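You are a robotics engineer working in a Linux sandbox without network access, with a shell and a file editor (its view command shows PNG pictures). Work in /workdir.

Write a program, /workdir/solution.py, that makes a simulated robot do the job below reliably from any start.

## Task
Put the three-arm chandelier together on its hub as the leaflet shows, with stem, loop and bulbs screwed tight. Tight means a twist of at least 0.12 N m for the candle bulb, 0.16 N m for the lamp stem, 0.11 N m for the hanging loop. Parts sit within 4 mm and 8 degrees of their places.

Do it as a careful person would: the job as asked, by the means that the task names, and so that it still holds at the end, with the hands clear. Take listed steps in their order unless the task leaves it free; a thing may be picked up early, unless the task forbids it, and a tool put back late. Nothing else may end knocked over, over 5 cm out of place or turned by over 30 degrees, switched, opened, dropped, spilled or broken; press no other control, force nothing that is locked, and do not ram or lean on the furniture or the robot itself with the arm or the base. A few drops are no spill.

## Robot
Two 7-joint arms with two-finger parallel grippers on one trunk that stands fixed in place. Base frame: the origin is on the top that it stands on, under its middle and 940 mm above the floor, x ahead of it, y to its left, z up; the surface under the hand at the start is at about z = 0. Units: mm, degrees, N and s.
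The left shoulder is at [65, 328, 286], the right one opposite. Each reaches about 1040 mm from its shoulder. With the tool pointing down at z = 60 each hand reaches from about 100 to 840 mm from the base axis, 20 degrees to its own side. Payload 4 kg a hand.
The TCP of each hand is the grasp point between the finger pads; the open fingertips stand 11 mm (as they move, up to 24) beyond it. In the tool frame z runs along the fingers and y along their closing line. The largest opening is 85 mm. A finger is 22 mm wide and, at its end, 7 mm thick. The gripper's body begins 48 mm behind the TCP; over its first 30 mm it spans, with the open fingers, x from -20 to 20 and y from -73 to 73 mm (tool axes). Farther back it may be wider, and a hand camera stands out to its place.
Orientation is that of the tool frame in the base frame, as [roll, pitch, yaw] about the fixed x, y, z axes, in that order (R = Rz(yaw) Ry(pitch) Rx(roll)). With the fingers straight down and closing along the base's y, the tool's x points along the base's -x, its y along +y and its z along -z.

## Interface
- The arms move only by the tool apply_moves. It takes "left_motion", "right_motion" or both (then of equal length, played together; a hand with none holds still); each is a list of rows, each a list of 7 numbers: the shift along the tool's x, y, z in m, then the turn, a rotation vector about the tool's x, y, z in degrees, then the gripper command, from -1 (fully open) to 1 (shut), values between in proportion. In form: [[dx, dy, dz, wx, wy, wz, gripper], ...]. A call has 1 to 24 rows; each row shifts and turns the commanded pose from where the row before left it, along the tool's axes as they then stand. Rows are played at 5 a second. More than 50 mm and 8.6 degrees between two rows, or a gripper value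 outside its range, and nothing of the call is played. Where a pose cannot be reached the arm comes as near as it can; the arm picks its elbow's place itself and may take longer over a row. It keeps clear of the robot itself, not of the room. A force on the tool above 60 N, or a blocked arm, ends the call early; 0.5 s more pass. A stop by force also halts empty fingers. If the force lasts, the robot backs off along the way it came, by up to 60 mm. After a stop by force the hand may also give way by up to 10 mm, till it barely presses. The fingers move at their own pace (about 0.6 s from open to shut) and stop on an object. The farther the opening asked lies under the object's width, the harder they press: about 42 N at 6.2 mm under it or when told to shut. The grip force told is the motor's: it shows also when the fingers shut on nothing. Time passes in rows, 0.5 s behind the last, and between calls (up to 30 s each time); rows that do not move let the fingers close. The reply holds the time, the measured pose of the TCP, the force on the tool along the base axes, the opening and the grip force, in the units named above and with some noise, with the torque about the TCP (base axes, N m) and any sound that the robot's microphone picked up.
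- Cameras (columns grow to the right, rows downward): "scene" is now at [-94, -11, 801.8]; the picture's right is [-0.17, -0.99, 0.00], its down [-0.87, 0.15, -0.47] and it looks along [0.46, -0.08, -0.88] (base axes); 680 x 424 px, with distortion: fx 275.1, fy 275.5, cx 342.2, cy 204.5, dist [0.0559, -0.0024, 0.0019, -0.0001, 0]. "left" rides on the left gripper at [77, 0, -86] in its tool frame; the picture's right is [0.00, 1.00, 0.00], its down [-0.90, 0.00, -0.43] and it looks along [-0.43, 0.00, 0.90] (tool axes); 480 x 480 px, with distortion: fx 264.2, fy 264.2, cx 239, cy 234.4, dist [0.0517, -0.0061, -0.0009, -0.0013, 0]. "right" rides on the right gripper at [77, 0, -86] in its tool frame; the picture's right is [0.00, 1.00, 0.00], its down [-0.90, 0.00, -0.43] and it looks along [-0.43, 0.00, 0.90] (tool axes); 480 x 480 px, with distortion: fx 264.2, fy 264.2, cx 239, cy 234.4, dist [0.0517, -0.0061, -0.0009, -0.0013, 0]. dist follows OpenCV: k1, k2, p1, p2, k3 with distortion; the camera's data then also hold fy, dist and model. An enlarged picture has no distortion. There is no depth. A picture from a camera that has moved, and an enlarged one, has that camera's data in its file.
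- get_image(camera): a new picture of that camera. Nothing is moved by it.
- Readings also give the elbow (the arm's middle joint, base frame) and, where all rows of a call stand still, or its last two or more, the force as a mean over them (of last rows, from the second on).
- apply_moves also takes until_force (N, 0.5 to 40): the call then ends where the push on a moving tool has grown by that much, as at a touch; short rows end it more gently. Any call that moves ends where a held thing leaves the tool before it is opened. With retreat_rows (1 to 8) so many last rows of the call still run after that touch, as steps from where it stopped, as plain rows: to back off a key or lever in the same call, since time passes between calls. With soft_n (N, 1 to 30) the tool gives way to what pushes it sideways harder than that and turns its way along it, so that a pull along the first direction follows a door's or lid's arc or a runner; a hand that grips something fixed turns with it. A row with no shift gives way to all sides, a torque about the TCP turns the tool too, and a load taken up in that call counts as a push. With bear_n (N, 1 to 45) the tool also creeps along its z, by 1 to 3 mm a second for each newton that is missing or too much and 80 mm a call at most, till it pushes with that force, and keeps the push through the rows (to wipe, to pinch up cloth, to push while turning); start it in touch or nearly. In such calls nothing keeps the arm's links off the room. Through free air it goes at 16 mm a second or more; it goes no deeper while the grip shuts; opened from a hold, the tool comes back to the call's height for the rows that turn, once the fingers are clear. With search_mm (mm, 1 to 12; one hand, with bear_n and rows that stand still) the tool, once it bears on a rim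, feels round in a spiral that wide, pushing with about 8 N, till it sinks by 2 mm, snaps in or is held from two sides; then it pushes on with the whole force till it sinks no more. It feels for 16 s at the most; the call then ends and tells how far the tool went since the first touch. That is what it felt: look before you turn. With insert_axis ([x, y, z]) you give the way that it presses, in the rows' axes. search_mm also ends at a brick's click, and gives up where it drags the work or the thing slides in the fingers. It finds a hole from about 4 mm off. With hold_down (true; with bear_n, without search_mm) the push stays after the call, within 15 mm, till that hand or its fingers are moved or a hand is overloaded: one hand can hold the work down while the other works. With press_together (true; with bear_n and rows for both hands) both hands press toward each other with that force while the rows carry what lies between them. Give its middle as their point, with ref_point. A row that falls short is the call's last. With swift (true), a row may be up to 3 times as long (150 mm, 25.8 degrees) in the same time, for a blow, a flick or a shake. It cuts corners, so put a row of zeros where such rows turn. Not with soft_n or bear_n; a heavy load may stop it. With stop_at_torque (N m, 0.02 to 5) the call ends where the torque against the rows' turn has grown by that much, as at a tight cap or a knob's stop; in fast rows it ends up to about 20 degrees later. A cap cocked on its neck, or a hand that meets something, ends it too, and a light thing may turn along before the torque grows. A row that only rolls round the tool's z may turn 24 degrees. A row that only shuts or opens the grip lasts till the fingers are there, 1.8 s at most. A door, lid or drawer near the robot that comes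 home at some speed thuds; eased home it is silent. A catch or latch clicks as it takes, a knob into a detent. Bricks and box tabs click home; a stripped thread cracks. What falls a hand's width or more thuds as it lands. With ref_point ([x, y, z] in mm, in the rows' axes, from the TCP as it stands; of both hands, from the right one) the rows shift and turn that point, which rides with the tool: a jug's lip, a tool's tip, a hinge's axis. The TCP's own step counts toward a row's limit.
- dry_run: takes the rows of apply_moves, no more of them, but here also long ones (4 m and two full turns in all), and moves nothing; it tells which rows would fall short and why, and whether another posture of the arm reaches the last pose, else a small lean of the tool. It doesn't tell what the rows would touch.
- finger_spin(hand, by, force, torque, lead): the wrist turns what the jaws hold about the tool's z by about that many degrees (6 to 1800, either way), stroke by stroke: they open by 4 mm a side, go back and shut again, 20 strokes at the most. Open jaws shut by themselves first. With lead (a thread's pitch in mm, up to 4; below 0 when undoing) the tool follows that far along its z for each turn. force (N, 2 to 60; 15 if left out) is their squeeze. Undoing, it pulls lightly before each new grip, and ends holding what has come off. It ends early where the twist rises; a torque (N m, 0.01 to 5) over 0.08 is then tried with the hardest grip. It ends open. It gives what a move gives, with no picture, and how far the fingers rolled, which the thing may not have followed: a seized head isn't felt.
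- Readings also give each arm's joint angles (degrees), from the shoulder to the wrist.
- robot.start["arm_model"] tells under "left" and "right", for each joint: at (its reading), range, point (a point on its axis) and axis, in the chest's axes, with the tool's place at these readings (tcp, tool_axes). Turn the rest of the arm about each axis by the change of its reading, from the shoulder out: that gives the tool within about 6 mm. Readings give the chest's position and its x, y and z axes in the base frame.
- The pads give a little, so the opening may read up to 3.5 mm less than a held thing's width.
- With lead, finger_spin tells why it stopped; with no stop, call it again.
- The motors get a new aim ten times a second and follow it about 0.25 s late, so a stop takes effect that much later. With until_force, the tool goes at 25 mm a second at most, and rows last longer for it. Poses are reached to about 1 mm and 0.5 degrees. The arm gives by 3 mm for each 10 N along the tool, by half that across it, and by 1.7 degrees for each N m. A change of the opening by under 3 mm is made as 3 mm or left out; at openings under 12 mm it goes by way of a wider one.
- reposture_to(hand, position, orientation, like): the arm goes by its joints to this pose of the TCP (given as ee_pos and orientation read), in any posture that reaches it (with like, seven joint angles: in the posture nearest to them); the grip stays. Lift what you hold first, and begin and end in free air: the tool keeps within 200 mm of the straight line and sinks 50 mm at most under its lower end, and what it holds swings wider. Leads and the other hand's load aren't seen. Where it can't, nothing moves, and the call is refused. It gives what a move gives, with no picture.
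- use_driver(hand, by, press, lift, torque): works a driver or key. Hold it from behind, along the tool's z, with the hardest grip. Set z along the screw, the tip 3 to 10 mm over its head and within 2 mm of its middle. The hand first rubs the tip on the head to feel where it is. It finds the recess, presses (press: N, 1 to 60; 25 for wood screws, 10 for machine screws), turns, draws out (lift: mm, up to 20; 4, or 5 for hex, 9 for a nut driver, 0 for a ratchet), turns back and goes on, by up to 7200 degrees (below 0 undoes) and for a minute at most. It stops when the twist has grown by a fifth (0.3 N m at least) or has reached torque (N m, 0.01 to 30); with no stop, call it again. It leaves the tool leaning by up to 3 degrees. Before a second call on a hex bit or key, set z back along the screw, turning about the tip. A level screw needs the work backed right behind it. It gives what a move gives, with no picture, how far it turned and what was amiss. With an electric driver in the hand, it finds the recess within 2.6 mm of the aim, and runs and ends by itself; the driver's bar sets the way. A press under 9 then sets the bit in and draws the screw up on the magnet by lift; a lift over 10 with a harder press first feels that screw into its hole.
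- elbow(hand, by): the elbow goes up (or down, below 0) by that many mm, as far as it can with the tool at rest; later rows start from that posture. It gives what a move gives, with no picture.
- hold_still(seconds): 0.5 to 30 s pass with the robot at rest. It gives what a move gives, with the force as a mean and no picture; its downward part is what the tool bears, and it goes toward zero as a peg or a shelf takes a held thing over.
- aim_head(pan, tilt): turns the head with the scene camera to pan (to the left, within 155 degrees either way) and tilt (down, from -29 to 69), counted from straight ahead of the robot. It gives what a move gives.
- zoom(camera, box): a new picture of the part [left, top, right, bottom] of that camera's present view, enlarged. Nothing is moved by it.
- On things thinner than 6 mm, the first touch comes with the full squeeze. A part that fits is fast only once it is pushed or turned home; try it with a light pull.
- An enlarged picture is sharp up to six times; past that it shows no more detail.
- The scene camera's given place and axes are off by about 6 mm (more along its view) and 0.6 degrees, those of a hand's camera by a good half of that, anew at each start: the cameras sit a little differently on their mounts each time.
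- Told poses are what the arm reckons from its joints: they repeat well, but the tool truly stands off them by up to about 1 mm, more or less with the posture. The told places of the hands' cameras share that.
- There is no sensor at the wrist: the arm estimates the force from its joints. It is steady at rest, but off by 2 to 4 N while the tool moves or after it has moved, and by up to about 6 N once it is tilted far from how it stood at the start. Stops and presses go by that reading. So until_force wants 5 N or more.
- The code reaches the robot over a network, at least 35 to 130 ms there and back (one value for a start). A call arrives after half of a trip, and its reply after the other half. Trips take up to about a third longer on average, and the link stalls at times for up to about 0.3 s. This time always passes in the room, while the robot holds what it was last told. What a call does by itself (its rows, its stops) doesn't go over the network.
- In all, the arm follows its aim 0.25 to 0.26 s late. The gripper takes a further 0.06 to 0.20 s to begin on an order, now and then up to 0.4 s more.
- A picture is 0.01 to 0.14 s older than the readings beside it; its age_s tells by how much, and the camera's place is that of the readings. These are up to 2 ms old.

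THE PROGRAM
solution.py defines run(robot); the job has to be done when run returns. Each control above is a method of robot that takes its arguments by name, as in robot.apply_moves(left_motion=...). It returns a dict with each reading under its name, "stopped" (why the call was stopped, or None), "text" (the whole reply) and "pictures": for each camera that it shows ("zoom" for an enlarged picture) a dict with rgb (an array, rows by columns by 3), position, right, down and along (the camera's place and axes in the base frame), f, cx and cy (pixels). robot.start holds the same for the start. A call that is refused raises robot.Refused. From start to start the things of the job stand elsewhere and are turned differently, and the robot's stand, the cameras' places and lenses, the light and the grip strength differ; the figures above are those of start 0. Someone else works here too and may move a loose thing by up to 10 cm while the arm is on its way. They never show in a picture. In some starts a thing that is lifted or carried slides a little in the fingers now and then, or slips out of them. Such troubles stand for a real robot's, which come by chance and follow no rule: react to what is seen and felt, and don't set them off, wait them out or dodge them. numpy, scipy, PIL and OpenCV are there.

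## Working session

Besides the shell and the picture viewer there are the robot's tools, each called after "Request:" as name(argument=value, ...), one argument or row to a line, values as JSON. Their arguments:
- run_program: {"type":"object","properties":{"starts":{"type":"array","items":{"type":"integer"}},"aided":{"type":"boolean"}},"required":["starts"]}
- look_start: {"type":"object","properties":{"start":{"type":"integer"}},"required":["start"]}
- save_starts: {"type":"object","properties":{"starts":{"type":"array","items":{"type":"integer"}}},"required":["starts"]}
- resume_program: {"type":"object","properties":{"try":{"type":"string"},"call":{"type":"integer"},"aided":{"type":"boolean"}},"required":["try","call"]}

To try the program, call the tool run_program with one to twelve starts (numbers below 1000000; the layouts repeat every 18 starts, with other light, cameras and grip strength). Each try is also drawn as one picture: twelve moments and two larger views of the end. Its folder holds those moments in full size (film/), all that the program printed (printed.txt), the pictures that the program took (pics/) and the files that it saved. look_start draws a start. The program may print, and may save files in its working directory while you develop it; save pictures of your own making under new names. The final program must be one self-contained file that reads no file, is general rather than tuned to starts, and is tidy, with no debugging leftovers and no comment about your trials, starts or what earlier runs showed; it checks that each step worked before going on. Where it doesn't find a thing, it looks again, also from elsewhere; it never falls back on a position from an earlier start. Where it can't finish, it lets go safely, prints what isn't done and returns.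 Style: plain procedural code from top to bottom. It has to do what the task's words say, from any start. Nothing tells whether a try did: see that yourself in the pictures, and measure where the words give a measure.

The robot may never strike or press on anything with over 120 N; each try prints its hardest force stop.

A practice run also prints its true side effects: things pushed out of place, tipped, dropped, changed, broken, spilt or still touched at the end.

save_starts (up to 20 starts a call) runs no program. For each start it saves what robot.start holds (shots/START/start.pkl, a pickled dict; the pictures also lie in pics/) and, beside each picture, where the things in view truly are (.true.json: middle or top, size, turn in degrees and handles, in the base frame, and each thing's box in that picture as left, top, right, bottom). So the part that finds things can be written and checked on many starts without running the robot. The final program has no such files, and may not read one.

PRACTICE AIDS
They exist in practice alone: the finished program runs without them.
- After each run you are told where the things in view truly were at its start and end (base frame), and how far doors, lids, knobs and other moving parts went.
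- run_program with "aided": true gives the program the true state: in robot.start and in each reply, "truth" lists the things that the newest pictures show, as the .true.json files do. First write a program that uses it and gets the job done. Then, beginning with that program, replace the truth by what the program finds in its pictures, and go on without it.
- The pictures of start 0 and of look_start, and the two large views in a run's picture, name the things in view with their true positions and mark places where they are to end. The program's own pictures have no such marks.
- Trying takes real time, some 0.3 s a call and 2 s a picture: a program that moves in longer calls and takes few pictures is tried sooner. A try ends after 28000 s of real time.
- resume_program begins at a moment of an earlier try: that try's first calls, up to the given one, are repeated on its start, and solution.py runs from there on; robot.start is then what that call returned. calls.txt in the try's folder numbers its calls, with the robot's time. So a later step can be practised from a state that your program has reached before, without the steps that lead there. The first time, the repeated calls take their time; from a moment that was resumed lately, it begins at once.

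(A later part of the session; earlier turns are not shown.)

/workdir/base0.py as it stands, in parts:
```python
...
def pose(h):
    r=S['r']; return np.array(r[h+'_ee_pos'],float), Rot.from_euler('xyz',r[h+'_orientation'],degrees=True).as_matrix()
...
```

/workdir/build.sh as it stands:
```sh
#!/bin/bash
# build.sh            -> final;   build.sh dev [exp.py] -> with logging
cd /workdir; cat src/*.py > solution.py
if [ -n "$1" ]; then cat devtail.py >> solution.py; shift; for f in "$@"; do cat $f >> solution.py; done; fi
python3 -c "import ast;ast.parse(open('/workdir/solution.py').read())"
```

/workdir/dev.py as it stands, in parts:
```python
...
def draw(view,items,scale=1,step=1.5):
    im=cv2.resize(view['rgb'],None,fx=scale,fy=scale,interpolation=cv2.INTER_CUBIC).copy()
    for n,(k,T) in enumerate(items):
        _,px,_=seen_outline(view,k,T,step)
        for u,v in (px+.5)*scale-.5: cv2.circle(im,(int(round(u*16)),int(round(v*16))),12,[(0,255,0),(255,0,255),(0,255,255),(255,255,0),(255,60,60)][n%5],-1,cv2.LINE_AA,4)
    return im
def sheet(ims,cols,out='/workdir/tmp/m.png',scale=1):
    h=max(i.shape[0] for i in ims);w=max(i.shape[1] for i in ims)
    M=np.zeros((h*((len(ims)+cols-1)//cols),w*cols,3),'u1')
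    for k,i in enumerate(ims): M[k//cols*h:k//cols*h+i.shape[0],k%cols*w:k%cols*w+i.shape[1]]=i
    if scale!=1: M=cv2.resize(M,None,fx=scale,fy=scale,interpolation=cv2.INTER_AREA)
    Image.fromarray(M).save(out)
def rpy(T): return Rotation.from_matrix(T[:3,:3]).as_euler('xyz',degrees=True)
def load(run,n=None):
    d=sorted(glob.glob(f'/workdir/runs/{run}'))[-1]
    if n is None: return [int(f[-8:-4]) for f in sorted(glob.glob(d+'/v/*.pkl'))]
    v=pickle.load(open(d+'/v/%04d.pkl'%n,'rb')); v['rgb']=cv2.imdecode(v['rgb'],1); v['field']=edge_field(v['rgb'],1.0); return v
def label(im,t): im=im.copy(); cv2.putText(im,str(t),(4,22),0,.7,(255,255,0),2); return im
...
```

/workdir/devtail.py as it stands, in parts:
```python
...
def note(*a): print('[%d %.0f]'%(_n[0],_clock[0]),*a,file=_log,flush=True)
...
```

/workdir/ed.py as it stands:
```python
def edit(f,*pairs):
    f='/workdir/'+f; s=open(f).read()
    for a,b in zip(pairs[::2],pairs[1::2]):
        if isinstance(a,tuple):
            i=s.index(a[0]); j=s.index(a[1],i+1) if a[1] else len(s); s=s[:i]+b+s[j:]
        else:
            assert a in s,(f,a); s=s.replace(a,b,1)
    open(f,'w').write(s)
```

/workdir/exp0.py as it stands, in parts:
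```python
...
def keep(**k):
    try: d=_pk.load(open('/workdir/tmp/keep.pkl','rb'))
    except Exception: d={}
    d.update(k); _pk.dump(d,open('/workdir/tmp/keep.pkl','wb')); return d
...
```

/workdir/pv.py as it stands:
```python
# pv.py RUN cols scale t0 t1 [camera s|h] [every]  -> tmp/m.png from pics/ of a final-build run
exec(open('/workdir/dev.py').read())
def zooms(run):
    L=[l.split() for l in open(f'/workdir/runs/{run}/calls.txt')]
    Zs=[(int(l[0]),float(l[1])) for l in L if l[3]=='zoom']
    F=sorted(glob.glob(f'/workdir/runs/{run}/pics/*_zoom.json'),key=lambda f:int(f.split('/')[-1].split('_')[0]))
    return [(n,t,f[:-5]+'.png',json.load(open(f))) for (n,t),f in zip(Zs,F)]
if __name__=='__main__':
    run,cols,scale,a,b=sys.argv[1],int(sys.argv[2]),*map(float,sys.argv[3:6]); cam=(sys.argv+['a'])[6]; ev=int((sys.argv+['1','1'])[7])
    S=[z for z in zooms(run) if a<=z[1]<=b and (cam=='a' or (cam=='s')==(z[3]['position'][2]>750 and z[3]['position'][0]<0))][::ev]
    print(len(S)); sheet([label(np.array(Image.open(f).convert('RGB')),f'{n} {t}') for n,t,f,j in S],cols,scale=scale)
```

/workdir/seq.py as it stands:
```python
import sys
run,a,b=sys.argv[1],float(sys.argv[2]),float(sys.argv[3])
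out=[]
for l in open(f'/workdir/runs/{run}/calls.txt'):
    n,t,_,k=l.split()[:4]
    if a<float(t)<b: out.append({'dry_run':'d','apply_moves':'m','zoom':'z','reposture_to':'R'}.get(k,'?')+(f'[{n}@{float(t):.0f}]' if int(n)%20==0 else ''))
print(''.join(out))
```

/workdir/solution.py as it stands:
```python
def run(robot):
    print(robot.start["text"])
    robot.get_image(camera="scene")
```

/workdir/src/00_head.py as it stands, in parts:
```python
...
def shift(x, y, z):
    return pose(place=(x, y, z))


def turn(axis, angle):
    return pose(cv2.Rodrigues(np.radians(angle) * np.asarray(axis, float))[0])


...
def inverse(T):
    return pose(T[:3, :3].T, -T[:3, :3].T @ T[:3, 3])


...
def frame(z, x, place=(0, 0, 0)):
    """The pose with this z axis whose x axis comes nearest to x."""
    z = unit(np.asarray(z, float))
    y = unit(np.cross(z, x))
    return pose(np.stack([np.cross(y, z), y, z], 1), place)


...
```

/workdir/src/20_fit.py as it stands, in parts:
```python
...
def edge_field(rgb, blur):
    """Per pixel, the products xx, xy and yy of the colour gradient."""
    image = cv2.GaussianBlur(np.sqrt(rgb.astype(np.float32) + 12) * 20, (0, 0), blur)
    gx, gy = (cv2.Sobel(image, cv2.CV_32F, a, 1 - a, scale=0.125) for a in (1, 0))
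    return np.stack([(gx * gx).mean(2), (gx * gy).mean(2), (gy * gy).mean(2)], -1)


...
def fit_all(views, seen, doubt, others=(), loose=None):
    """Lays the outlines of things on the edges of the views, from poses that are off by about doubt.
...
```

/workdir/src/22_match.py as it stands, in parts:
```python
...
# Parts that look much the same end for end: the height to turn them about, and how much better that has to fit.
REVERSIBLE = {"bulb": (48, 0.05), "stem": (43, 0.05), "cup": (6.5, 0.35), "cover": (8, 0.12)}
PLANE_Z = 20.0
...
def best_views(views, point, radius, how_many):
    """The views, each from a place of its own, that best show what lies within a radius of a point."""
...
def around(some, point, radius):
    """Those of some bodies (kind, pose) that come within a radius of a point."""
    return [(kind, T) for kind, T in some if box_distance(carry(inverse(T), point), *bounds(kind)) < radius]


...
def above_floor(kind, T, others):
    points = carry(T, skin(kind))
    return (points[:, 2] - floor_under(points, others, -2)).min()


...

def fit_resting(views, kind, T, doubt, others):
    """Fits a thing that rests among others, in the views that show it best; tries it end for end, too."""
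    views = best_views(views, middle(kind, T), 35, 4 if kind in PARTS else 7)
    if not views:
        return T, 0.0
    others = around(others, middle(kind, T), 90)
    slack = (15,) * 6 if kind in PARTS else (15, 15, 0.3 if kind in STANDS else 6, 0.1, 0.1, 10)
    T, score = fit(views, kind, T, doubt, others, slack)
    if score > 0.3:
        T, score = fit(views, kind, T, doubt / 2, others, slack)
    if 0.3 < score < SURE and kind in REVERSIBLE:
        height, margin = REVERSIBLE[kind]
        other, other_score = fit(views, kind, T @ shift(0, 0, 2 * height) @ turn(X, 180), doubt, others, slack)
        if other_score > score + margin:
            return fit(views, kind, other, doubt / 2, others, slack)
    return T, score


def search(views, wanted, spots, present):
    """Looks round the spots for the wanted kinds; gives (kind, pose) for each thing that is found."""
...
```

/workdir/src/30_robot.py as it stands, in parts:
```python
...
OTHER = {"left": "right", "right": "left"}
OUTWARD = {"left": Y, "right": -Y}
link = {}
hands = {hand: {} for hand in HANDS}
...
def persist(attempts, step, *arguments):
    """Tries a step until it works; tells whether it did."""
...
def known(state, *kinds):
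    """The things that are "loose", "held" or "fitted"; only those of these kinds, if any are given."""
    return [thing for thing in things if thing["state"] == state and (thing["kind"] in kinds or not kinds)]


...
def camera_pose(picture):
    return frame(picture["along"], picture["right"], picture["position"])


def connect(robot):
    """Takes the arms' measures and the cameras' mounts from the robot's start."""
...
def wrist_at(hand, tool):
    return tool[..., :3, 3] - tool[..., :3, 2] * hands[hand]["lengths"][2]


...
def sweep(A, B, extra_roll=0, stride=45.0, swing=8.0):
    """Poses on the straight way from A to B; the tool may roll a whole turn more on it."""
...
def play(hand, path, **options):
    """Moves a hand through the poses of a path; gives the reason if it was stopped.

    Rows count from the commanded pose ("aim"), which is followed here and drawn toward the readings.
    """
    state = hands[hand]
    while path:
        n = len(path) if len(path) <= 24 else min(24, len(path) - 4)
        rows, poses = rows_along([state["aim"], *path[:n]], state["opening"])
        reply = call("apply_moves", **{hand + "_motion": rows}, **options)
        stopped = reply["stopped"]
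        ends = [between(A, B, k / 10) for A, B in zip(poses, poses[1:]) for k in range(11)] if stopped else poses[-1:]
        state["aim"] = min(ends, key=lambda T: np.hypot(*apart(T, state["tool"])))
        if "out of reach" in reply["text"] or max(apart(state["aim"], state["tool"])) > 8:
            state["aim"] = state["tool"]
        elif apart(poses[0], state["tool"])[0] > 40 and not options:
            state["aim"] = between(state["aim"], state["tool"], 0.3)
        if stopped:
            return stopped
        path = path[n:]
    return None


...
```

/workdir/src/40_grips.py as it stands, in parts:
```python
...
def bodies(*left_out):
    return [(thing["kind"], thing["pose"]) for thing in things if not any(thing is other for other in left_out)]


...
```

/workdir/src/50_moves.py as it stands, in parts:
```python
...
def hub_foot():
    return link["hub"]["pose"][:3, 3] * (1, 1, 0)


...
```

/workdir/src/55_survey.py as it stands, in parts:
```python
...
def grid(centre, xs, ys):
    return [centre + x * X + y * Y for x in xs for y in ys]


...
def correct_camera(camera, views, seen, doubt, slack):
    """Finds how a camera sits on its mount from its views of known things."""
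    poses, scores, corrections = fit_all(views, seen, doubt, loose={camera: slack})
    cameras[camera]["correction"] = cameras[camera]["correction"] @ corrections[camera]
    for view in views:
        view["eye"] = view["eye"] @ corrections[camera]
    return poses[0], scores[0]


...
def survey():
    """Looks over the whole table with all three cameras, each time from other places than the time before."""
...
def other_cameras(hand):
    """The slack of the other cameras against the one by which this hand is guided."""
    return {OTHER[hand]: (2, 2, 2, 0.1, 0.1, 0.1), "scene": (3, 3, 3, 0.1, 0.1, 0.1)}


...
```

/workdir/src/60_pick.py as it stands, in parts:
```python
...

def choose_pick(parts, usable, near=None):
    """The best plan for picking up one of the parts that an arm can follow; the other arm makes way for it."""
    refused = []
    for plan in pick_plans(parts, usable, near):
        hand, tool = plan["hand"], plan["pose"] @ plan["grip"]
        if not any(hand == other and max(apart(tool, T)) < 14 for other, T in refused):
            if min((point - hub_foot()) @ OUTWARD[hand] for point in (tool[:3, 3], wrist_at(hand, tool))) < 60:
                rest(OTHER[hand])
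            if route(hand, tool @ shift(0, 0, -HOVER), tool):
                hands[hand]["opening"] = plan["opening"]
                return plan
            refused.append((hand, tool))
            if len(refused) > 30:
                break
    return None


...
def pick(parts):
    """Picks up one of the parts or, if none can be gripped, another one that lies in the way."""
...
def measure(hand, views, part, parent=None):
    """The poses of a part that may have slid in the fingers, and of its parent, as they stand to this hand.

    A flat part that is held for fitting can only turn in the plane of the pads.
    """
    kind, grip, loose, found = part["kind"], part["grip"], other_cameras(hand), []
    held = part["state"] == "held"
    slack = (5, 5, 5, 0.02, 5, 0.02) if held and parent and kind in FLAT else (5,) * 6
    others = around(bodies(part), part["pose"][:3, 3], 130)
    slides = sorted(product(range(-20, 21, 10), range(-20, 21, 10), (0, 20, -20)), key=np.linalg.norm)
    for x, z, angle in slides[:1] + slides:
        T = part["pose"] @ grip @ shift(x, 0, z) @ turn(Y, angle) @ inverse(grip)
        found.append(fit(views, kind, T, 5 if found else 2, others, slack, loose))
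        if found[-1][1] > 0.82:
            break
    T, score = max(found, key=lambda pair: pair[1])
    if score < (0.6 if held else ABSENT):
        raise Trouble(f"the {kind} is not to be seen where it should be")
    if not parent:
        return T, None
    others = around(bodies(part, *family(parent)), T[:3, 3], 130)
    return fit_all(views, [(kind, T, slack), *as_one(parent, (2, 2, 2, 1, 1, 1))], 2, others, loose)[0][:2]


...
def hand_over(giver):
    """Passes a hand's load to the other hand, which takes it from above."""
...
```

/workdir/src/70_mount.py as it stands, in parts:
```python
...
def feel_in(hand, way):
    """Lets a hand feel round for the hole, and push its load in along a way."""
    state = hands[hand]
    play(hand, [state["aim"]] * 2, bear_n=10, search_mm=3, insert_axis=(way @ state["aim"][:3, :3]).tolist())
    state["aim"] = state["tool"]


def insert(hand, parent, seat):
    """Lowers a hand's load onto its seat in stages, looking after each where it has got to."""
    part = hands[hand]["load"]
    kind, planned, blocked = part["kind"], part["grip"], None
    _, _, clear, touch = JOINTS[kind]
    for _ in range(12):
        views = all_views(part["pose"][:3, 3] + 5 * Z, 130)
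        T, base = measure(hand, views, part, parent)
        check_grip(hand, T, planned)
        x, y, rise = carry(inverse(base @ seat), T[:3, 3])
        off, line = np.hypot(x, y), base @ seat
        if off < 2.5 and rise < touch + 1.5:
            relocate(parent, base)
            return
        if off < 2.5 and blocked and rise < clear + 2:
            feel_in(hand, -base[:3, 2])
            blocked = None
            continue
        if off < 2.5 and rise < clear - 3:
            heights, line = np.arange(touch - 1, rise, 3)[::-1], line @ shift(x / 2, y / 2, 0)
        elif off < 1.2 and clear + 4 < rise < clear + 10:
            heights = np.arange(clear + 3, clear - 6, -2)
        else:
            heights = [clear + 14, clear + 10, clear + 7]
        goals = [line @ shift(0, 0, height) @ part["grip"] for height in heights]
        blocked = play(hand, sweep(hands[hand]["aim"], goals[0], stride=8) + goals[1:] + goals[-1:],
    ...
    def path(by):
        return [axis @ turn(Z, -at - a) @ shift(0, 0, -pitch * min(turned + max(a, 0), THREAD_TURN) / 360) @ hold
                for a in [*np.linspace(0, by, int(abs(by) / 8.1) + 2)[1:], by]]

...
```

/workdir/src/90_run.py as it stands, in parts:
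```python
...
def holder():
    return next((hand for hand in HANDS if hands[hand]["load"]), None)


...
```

Request:
resume_program(
  try="036_start120",
  call=539,
  aided=true,
)

```text
start 120: the program ran to its end; ended at 680 s after 1 calls; force stops 1, the hardest at 60 N; side effects: pl loop is still touched; picture: runs/037_start120/film.png
truly, at the start (base frame, mm): lamp arm middle [352.0, 298.0, 19.0], turned 109.0 degrees; drip cup middle [191.0, -138.0, 14.0], turned 138.0 degrees; candle sleeve middle [176.0, -281.0, 32.0], turned 163.0 degrees; lamp arm middle [468.0, 232.0, 19.0], turned 100.0 degrees; drip cup middle [282.0, -214.0, 15.0], turned 15.0 degrees; candle sleeve middle [270.0, -101.0, 13.0], turned 178.0 degrees; lamp arm middle [598.0, 207.0, 12.0], turned 125.0 degrees; drip cup middle [422.0, -178.0, 15.0], turned 68.0 degrees; candle sleeve middle [525.0, -249.0, 32.0], turned -18.0 degrees; hub cover middle [193.0, 193.0, 17.0], turned 165.0 degrees; candle bulb middle [265.0, -373.0, 26.0], turned 37.0 degrees; candle bulb middle [439.0, -369.0, 26.0], turned -84.0 degrees; candle bulb middle [355.0, -346.0, 26.0], turned -40.0 degrees; lamp stem middle [528.0, -319.0, 25.0], turned -70.0 degrees; hanging loop middle [178.0, -368.0, 15.0], turned 50.0 degrees; tumbler middle [482.0, 458.0, 46.0], turned -92.0 degrees
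truly, at the end (base frame, mm): lamp arm middle [286.0, 5.0, 101.0], turned 176.0 degrees; drip cup middle [191.0, -138.0, 14.0], turned 138.0 degrees; candle sleeve middle [132.0, -277.0, 13.0], turned 88.0 degrees; lamp arm middle [387.0, -63.0, 101.0], turned -64.0 degrees; drip cup middle [282.0, -214.0, 15.0], turned 15.0 degrees; candle sleeve middle [270.0, -101.0, 13.0], turned 178.0 degrees; lamp arm middle [395.0, 59.0, 101.0], turned 56.0 degrees; drip cup middle [422.0, -178.0, 15.0], turned 68.0 degrees; candle sleeve middle [525.0, -249.0, 32.0], turned -18.0 degrees; hub cover middle [357.0, 0.0, 98.0], turned -133.0 degrees; candle bulb middle [265.0, -373.0, 26.0], turned 37.0 degrees; candle bulb middle [439.0, -369.0, 26.0], turned -84.0 degrees; candle bulb middle [355.0, -346.0, 26.0], turned -40.0 degrees; lamp stem middle [356.0, 1.0, 162.0], turned 101.0 degrees; hanging loop middle [224.0, -428.0, 116.0], turned 49.0 degrees; lamp trim board middle [353.0, -265.0, 13.0], turned -92.0 degrees
truly, parts that move: kettle lid turns from 0 (shut) to 82 (open) degrees: -0 at the start, -0 to -0 on the way, -0 at the end
clock: 679.7
left_ee_pos: [375.7, 469.6, 386.7]
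left_orientation: [-173.4, 5.2, -0.8]
left_force: [-0.2, -0.6, 1.3]
left_torque: [0.07, -0.05, 0.05]
left_gripper_width: 38.4
left_grip_force: 0.1
left_joint angles: [-3.0, 5.8, 16.0, 86.5, 6.4, 90.6, 19.9]
left_elbow: [103.9, 338.1, 704.2]
right_ee_pos: [206.0, -415.8, 131.3]
right_orientation: [167.7, -34.7, 149.2]
right_force: [0.6, -0.2, -0.8]
right_torque: [0.1, 0.19, -0.08]
right_gripper_width: 24.0
right_grip_force: 30.8
right_joint angles: [-14.7, 31.6, 36.9, 124.5, -18.5, 68.8, -148.3]
right_elbow: [274.2, -393.1, 642.1]
left joints allow a turn about the tool's z of: [150.0, -200.0]
chest position: [0.0, 0.2, 285.9]
chest axes: [[1.0, 0.0, 0.0], [0.0, 1.0, 0.0], [0.0, 0.0, 1.0]]
head pan, tilt: [1.3, 60.5]
stops so far: 2, the hardest at 60 N
```

```bash
cd /workdir && ./build.sh
cat > t10.py <<'E'
import sys; sys.path.insert(0,'/workdir')
from pv import *
ZZ={z[0]:z for z in zooms('036_start138')}
mount=frame(np.array([-.43,0,.9]),Y,(77,0,-86))
def vw(n,cam,tools):
    _,t,f,j=ZZ[n]; rgb=np.array(Image.open(f).convert('RGB'))
    return dict(camera=cam,rgb=rgb,field=edge_field(rgb,1.),f=j['f'],eye=camera_pose(j),centre=np.array([j['cx'],j['cy']]),hands=tools,limbs=np.zeros((0,3)))
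ims=[]
for n in (459,467,471,499):
    L=camera_pose(ZZ[n][3])@inverse(mount)
    V=[vw(n+k,c,[(L,57.)]) for k,c in enumerate(('left','right','scene'))]
    if n==459: H=shift(357,2,82)@turn(Z,178); C={c:np.eye(4) for c in ('left','right','scene')}
    for v in V: v['eye']=v['eye']@C[v['camera']]
    K=pose(place=L[:3,3]-21.5*Z)
    for d in (8,4,2,1):
        fam=[('cover',K,(5,)*6),('hub',H,(4,4,4,1,1,3))]+[('arm',H@turn(Z,120*k)@shift(19,0,.8),(.5,.5,.5,1,1,2)) for k in range(3)]
        P,S,cc=fit_all(V,fam,d,loose={'right':(4,4,4,.3,.3,.3),'scene':(8,8,8,.5,.5,.5)})
        K,H=P[:2]
        for v in V:
            if v['camera'] in cc: v['eye']=v['eye']@cc[v['camera']]; C[v['camera']]=C[v['camera']]@cc[v['camera']]
    print(n,'tool',L[:3,3],'cover in hub',(inverse(H)@K)[:3,3],'hub',H[:3,3],np.round(S,2),[(inverse(H)@T)[2,3].round(1) for T in P[2:]])
    if n==467: ims+=[draw(v,list(zip([f[0] for f in fam],P))) for v in V[:2]]
sheet(ims,2)
E
python3 t10.py; grep -h "FITTED cover" runs/028*/log.txt runs/031*/log.txt | cut -c1-110
```

```text
459 tool [356.39   1.68 145.65] cover in hub [ 0.34 -1.16 48.9 ] hub [358.25   0.18  87.34] [0.84 0.74 0.96 1.18 0.94] [np.float64(1.1), np.float64(0.8), np.float64(2.4)]
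467 tool [356.8    1.29 114.42] cover in hub [-0.18  0.15 15.42] hub [359.8   -2.04  93.51] [0.99 1.   0.76 1.04 1.1 ] [np.float64(1.2), np.float64(0.5), np.float64(1.8)]
471 tool [353.86   1.09 113.6 ] cover in hub [ 1.16 -0.19 10.12] hub [358.1   -3.37  97.04] [0.61 0.92 1.15 1.07 1.3 ] [np.float64(0.5), np.float64(0.3), np.float64(-0.2)]
499 tool [353.67   0.99 113.04] cover in hub [ 1.31 -1.94  8.73] hub [357.64  -4.    98.84] [0.7  0.75 0.62 1.1  1.35] [np.float64(2.4), np.float64(3.3), np.float64(2.7)]
[407 436] FITTED cover [-0.26  0.4   8.64] tilt 0.2 [357.  -97.2  98.8] err [-0.   0.8  0.8] tilt 0
[598 689] FITTED cover [-0.08 -0.32  8.69] tilt 0.2 [357.  -97.5  98.4] err [-1.   0.5  0.4] tilt 0
[906 894] FITTED cover [ 0.22 -0.6   8.58] tilt 0.2 [358.3   2.6  98.4] err [0.3 0.6 0.4] tilt 0
[404 469] FITTED cover [-0.13  0.34  8.63] tilt 0.1 [357.    1.7  97.5] err [-0.  -0.3 -0.5] tilt 0
[744 734] FITTED cover [ 0.61 -0.2   8.53] tilt 0.4 [358.    2.6  97.4] err [ 0.   0.6 -0.6] tilt 0
[389 459] FITTED cover [ 0.34 -0.21  8.66] tilt 0.6 [358.3   3.   97.6] err [ 0.3  1.  -0.4] tilt 0
[369 433] FITTED cover [0.01 0.25 8.87] tilt 0.5 [356.7   1.6  98.5] err [-0.3 -0.4  0.5] tilt 0
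[429 484] FITTED cover [ 0.05 -0.42  8.55] tilt 0.4 [358.6   1.   97.7] err [ 0.6 -1.  -0.3] tilt 0
[435 490] FITTED cover [-0.41  0.65  8.63] tilt 0.3 [356.6   2.3  97.1] err [ 0.6  0.3 -0.9] tilt 0
[381 456] FITTED cover [-0.06 -0.41  8.6 ] tilt 0.5 [357.7 -97.8  98.5] err [-0.3  0.2  0.5] tilt 0
[403 499] FITTED cover [-0.3  -0.8   8.62] tilt 0.3 [357.8 -98.3  98.3] err [-0.2  0.7  0.3] tilt 0
[547 624] FITTED cover [ 0.05 -0.18  8.74] tilt 0.3 [357.2   1.7  98.7] err [ 0.2 -0.3  0.7] tilt 0
[388 469] FITTED cover [-0.24 -0.35  8.88] tilt 0.5 [357.7   1.4  98.6] err [0.7 0.4 0.6] tilt 0
[465 535] FITTED cover [ 0.13 -0.64  8.52] tilt 0.3 [357.2   0.4  97.8] err [ 0.2  0.4 -0.2] tilt 0
[435 480] FITTED cover [ 0.14 -0.32  8.64] tilt 0.1 [357.9   1.5  98.2] err [-0.1 -0.5  0.2] tilt 0
[704 848] FITTED cover [ 0.17 -0.34  8.59] tilt 0.4 [357.7   2.2  98.5] err [-0.3  0.2  0.5] tilt 0
[387 492] FITTED cover [0.   0.49 8.55] tilt 0.2 [356.1   1.5  97.8] err [ 0.1  0.5 -0.2] tilt 0
[749 890] FITTED cover [ 0.03 -0.56  8.48] tilt 0.6 [356.5  -0.5  97.6] err [ 0.5 -0.5 -0.4] tilt 0
```

View /workdir/tmp/m.png

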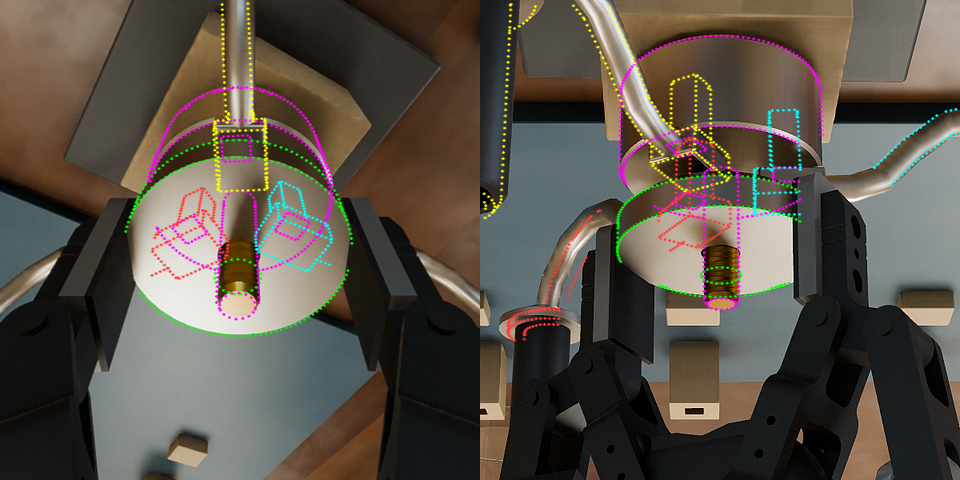

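```bash
cd /workdir && cat > t10.py <<'E'
import sys; sys.path.insert(0,'/workdir')
from pv import *
run='036_start138'
ZL=zooms(run); ZZ={z[0]:z for z in ZL}
def vw(n,cam,tools):
    _,t,f,j=ZZ[n]; rgb=np.array(Image.open(f).convert('RGB'))
    return dict(camera=cam,rgb=rgb,field=edge_field(rgb,1.),f=j['f'],eye=camera_pose(j)@cameras[cam]['correction'],centre=np.array([j['cx'],j['cy']]),hands=tools,limbs=np.zeros((0,3)))
for c in cameras: cameras[c]['correction']=np.eye(4)
H=shift(357,2,82)@turn(Z,178); i=1
for hand in HANDS:
    out,views=OUTWARD[hand],[]
    for z,x,d in ((-Z, X, 240), (-Z, X, 90), (-Z, -out, 90), (-Z, -X, 90), (-Z, -X - out, 240),(-Z - 0.6 * out, -X, 110), (0.5 * X - Z, -out, 110)):
        views.append(vw(ZL[i][0],hand,[(frame(z,x,H[:3,3])@shift(0,0,-d),85.)])); i+=1
        if len(views)==1:
            for d in (8,4,2): H,s=fit(views,'hub',H,d,slack=(10,10,5,.5,.5,15))
        else:
            for d in (4 if len(views)<4 else 2,.5): H,s=correct_camera(hand,views,[('hub',H,(10,10,10,1,1,5))],d,(4,4,4,.5,.5,.5))
    print(hand,H[:3,3],s,cameras[hand]['correction'][:3,3])
ims=[]
A=[H@turn(Z,120*k)@shift(19,0,.8) for k in range(3)]
for n in (455,459,463,467,471,475,499):
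    p=np.array(ZZ[n][3]['position']); L=frame(-Z,(p-H[:3,3])*(1,1,0),p)@shift(-77,0,86)
    V=[vw(n+k,c,[(L,57.)]) for k,c in enumerate(('left','right'))]
    K=pose(place=L[:3,3]-21*Z)
    for d in (3,1):
        fam=[('cover',K,(5,)*6),('hub',H,(4,4,1,1,1,3))]+[('arm',T,(2,2,1,1,1,2)) for T in A]
        P,S,cc=fit_all(V,fam,d,loose={'right':(2,2,2,.1,.1,.1)})
        K,H,*A=P
    print(n,'tool',L[:3,3],'cover',K[:3,3],rpy(K)[:2],'in hub',(inverse(H)@K)[:3,3],'hub',H[:3,3],np.round(S,2),np.array([(inverse(H)@T)[2,3] for T in A]),cc['right'][:3,3])
    if n==467: ims+=[draw(v,list(zip([f[0] for f in fam],P))[:2]) for v in V[:2]]
sheet(ims,2)
E
python3 t10.py
```

```text
left [356.55   1.71  82.18] 1.1457823476235016 [ 0.82  0.1  12.14]
right [356.84   2.04  81.22] 1.143398055676258 [-0.41 -0.5   1.38]
455 tool [357.03   1.68 163.6 ] cover [356.94   1.93 146.78] [-0.55  0.19] in hub [ 0.28  0.04 64.6 ] hub [357.02   1.86  82.18] [0.9  0.88 0.97 1.17 1.18] [1.6  0.23 1.02] [ 0.51  0.61 -2.07]
459 tool [357.03   1.83 145.5 ] cover [356.9    2.   128.77] [-0.61  0.16] in hub [ 0.27 -2.77 46.53] hub [357.11   0.97  82.17] [0.95 0.97 1.25 1.13 1.29] [0.37 1.04 1.46] [ 0.15  0.79 -1.71]
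463 tool [357.13   0.93 133.1 ] cover [356.94   2.1  116.79] [0.09 0.21] in hub [ 0.33 -2.23 34.98] hub [357.01   1.2   81.74] [0.94 0.96 1.3  1.12 1.29] [0.17 2.01 2.63] [-0.16  0.46 -1.52]
467 tool [357.3    0.66 113.7 ] cover [357.17   2.07  97.46] [0.21 0.  ] in hub [-0.22  0.17 15.62] hub [356.98   2.15  81.84] [1.01 1.05 1.07 1.12 1.29] [-0.15  1.2   3.46] [-0.43  0.53 -1.12]
471 tool [356.58   3.03 114.1 ] cover [354.49   1.85  97.33] [-0.43 -1.12] in hub [ 0.65  0.18 15.77] hub [355.17   1.83  81.56] [1.01 1.03 1.07 1.07 1.26] [-0.15  1.48  3.56] [-0.33  0.27 -1.15]
475 tool [356.02   0.19 112.4 ] cover [354.54   1.38  97.1 ] [0.11 0.1 ] in hub [ 0.6   0.6  15.63] hub [355.24   1.75  81.47] [1.03 1.06 1.16 1.08 1.25] [-1.01  1.43  3.86] [-0.38  0.27 -1.18]
499 tool [356.04   0.24 111.4 ] cover [353.79   1.99  97.35] [0.22 0.28] in hub [ 0.78  0.25 15.66] hub [354.63   1.99  81.69] [1.   1.06 1.18 1.11 1.24] [-1.29  1.22  3.91] [-0.36  0.41 -1.21]
```

View /workdir/tmp/m.png

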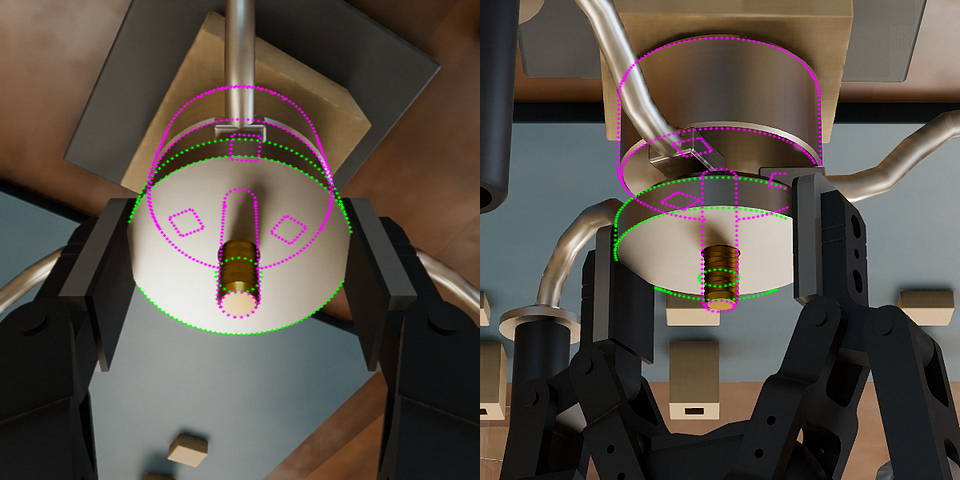

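```bash
cd /workdir; grep -h -E "PLAN (cover|cup)" runs/0*/log.txt | grep -E "slant 1[0-9][0-9]" | head -5
cat > t11.py <<'E'
src=open('/workdir/t10.py').read()
exec(src[:src.index('ims=[]')])
def both(V,T,others=()):
    T,s=fit(V,'cover',T,3,others); T,s=fit(V,'cover',T,1.5,others)
    U,u=fit(V,'cover',T@shift(0,0,9)@turn(X,180),1.5,others)
    return T,s,u
# upside down: surveys of start 138
S=[z for z in ZL if z[1]>450 and 470<z[3]['position'][2]<485 and z[3]['position'][1]>0]
groups=[]
for z in S:
    if not groups or z[1]-groups[-1][-1][1]>20: groups.append([])
    groups[-1].append(z)
for g in groups:
    V=[vw(z[0],'left',[(frame(-Z,X,z[3]['position'])@shift(-77,0,86),68.)]) for z in g]
    f=search(V,['cover'],grid(np.array([357,2,0.]),range(-240,121,120),range(60,421,120)),[])
    if not f: print('none'); continue
    T=f[0][1]; T,s,u=both(best_views(V,T[:3,3],35,4),T)
    print('138 t=%d'%g[0][1],T[:3,3],'up %.1f'%T[2,2],'as found %.2f reversed %.2f'%(s,u))
for n in (455,459,511,515):
    if n not in ZZ or n+1 not in ZZ: continue
    p=np.array(ZZ[n][3]['position']); L=frame(-Z,(p-H[:3,3])*(1,1,0),p)@shift(-77,0,86)
    V=[vw(n+k,c,[(L,57.)]) for k,c in enumerate(('left','right'))]
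    print('held',n,'%.2f %.2f'%both(V,pose(place=L[:3,3]-17*Z))[1:]); break
for d in sorted(glob.glob('runs/028*')+glob.glob('runs/031*')+glob.glob('runs/035*')):
    r=d[5:]; N=load(r)
    for k,n in enumerate(N[30:],30):
        Th=pickle.load(open(d+'/v/%04d.pkl'%n,'rb'))['state'][1]
        if sum(t['kind'] in PARTS for t in Th)>10: break
    V=[load(r,n) for n in N[15:k]]; V=[v for v in V if v['camera']!='scene' and v['f']>280]
    c=[t for t in Th if t['kind']=='cover'][0]; o=around([(t['kind'],t['pose']) for t in Th if t is not c],c['pose'][:3,3],90)
    T,s,u=both(best_views(V,c['pose'][:3,3],35,4),c['pose'],o)
    print(r[9:],'%.2f/%+.2f'%(s,u-s),end='  ')
E
python3 t11.py
```

```text
left [356.55   1.71  82.18] 1.1457823476235016 [ 0.82  0.1  12.14]
right [356.84   2.04  81.22] 1.143398055676258 [-0.41 -0.5   1.38]
none
138 t=818 [212.11 152.15  13.84] up 1.0 as found 0.94 reversed 1.04
138 t=1003 [214.18 152.89  15.8 ] up 1.0 as found 0.93 reversed 1.01
138 t=1188 [207.43 156.98  16.37] up 1.0 as found 1.02 reversed 1.09
138 t=1497 [201.69 156.25  14.51] up 1.0 as found 0.94 reversed 1.04
held 455 0.88 1.10
0 1.12/-0.12  1 1.11/-0.08  10 1.12/-0.06  11 0.90/-0.05  12 1.12/-0.09  3 1.12/-0.05  4 1.23/-0.08  5 1.13/-0.06  6 0.96/-0.09  7 1.17/-0.08  8 1.11/-0.01  9 1.21/-0.02  18 1.06/-0.11  20 1.16/-0.13  21 1.25/-0.16  23 1.12/-0.05  27 1.20/-0.00  29 1.02/-0.12  30 1.18/-0.11  31 1.11/-0.16  14 1.00/-0.09  15 1.16/-0.02  16 1.12/-0.07  17 1.15/-0.13  
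```

```bash
cd /workdir && python3 seq.py 036_start142 380 620; grep -h -B3 "TROUBLE.*fell short" runs/028*/log.txt runs/031*/log.txt | cut -c1-420 | head -12
cat > t12.py <<'E'
exec(open('/workdir/dev.py').read())
import re
for d in sorted(glob.glob('runs/028*')+glob.glob('runs/031*')):
    r=d[5:]; out=[]
    ns=sorted({int(m) for m in re.findall(r'\[(\d+) \d+\]   fit measure 2 cover',open(d+'/log.txt').read())})
    for n in ns[:3]:
        V=[load(r,k) for k in (n-2,n-1,n)]; H,Th,C=V[-1]['state']
        c=[t for t in Th if t['kind']=='cover'][0]; hand=[h for h in HANDS if H[h]['load']]
        if not hand: continue
        o=around([(t['kind'],t['pose']) for t in Th if t is not c],c['pose'][:3,3],130); lo=other_cameras(hand[0])
        T,s=fit(V,'cover',c['pose'],2,o,(5,)*6,lo); U,u=fit(V,'cover',T@shift(0,0,9)@turn(X,180),2,o,(5,)*6,lo)
        out.append('%+.2f'%(u-s))
    print(r[9:],*out,end=' | ')
E
python3 t12.py
```

```text
zm[320@382]zzzmmzdmmzzzddmzzdmz[340@401]dmmzmmmmdmdmdmzzzzzz[360@425]dddddddddddddddddmmd[380@432]mdmdmzzzzzzddddddddd[400@446]ddddddddmmdmdmdmzzzz[420@464]zzdddddddddddddddddm[440@470]mdmdmmmmmmmdmRdmzdmz[460@505]dmzdmzdmzdmzdmzdmzdm[480@523]dmzdmzdmzdmzdmzdmzdm[500@541]zdmzdmzzzzzzddmzzdmz[520@562]dmmzmmmmdmmRdmzzzzzz[540@588]dmmzzzmzzzmzzzmzzzmm[560@607]zdmmzzzdd
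[697 669]    . dry left hand would fall short: row 5, 6, 7 (row 5: joint 1 at its end (1 is at the shoulder); short by 13.0 mm and 7.0 degrees; another posture of the arm reaches the last pose)
[698 669]    . dry left hand would fall short: row 5, 6, 7, 8 (row 5: joint 6, 7 at its end (1 is at the shoulder); short by 47.0 mm and 32.0 degrees; another posture of the arm reaches the last pose)
[700 675]    . apply_moves l {'left_motion': 19} [358.2  91.7 290.1] F [-0.2  1.5 -1.3] M [-0.47 -0.21  0.05] w 57.5 g 31.7 j7 -175.5  ['left hand out of reach, approached as far as the arm can: row 10 (row 10: joint 1, 7 at its end (1 is at the shoulder); short by 16.0 mm and 5.0 degrees)']
[700 675] TROUBLE the left arm did not arrive: it fell short
0 -0.21 -0.13 +0.07 | 1 -0.13 -0.10 -0.10 | 10 -0.22 -0.18 -0.13 | 11 -0.19 -0.11 -0.09 | 12 -0.19 -0.09 -0.10 | 3 -0.21 -0.11 -0.11 | 4 -0.16 -0.12 -0.11 | 5 -0.23 -0.15 -0.13 | 6 -0.17 -0.18 -0.17 | 7 -0.19 -0.11 -0.10 | 8 -0.21 -0.16 -0.14 | 9 -0.17 -0.14 -0.13 | 18 -0.20 -0.11 -0.13 | 20 -0.20 | 21 -0.20 -0.14 -0.12 | 23 -0.25 -0.19 -0.17 | 27 | 29 -0.14 -0.10 -0.07 | 30 -0.22 -0.13 -0.11 | 31 -0.18 -0.14 -0.15 | 
```

```bash
cd /workdir && python3 - <<'E'
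from ed import edit
edit('src/22_match.py','"cover": (8, 0.12)}','"cover": (4.5, 0.03)}',
'def fit_resting(','''def either_way(views, kind, T, score, doubt, others, loose=None, caution=0.0):
    """A part's pose and score, or those of the part turned end for end if that fits better or rests better."""
    height, margin = REVERSIBLE[kind]
    turned, turned_score = fit(views, kind, T @ shift(0, 0, 2 * height) @ turn(X, 180), doubt, others, loose=loose)
    rests, turned_rests = (0.1 * (abs(above_floor(kind, way, others)) < 3.5) for way in (T, turned))
    if turned_score + turned_rests > score + rests + margin + caution:
        return fit(views, kind, turned, doubt / 2, others, loose=loose)
    return T, score


def fit_resting(''',
('    if 0.3 < score < SURE and kind in REVERSIBLE:','    return T, score\n\n\ndef search'),
'''    if score > 0.3 and kind in REVERSIBLE and (score < SURE or kind in RINGS):
        T, score = either_way(views, kind, T, score, doubt, others)
''')
edit('src/60_pick.py','''    if not parent:
        return T, None
''','''    if held and kind in RINGS and kind in REVERSIBLE:
        T, _ = either_way(views, kind, T, score, 2, others, loose, caution=0.07)
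    if not parent:
        return T, None
''',
'''def choose_pick(''','''def own_side(hand, tool):
    """How far a hand in this pose stays from the lamp on its own side; below zero if it reaches across."""
    return min((point - hub_foot()) @ OUTWARD[hand] for point in (tool[:3, 3], wrist_at(hand, tool)))


def choose_pick(''',
'''            if min((point - hub_foot()) @ OUTWARD[hand] for point in (tool[:3, 3], wrist_at(hand, tool))) < 60:
''','''            if own_side(hand, tool) < 60 or own_side(OTHER[hand], hands[OTHER[hand]]["tool"]) < 250:
''')
edit('src/30_robot.py','''    while path:
''','''    while path:
        path = sweep(state["aim"], path[0], stride=49, swing=8.45)[:-1] + path
''')
edit('src/70_mount.py','''    kind, planned, blocked = part["kind"], part["grip"], None
''','''    kind, planned, blocked, searches = part["kind"], part["grip"], None, 0
''','''            feel_in(hand, -base[:3, 2])
            blocked = None
''','''            if searches == 2:
                break
            feel_in(hand, -base[:3, 2])
            blocked, searches = None, searches + 1
''')
E
cat > exp7.py <<'E'

def loop_test():
    if not holder():
        if link['stale'] or not known('loose','loop'): survey()
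        pick(known('loose','loop'))
    hand_over(holder())
def flip(kind):
    def a():
        if not holder():
            if link['stale'] or not known('loose',kind): survey()
            pick(known('loose',kind))
    if not persist(4,a): return
    part=hands[holder()]['load']; keep=REVERSIBLE.pop(kind); F=shift(0,0,2*keep[0])@turn(X,180)
    part['grip']=F@part['grip']
    ok=persist(3,lambda: hand_over(holder()) if holder() else None)
    REVERSIBLE[kind]=keep
    if holder():
        part['grip']=F@part['grip']; persist(2,put_down,holder())
    note('FLIPPED',kind,ok); print('flipped',kind,ok)
_pof=put_on_floor
def put_on_floor(part,view):
    note('FLOOR',part['kind'],'%.1f'%above_floor(part['kind'],part['pose'],bodies(part)),rpy(part['pose']).round())
    _pof(part,view)
    _pk.dump((hands,things,cameras,link['area'],_n[0]),open('state%d.pkl'%_n[0],'wb'))
def run(robot):
    connect(robot)
    persist(3, get_bearings)
    persist(6, loop_test); persist(2, finish)
    for k in range(3): persist(8, add_part, 'arm')
    flip('cover'); flip('cup')
    for kind in ('cover','cup','cup','cup'): print(kind, persist(6, add_part, kind))
    persist(3, finish)
E
./build.sh dev exp7.py
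```

```text
(no output)
```

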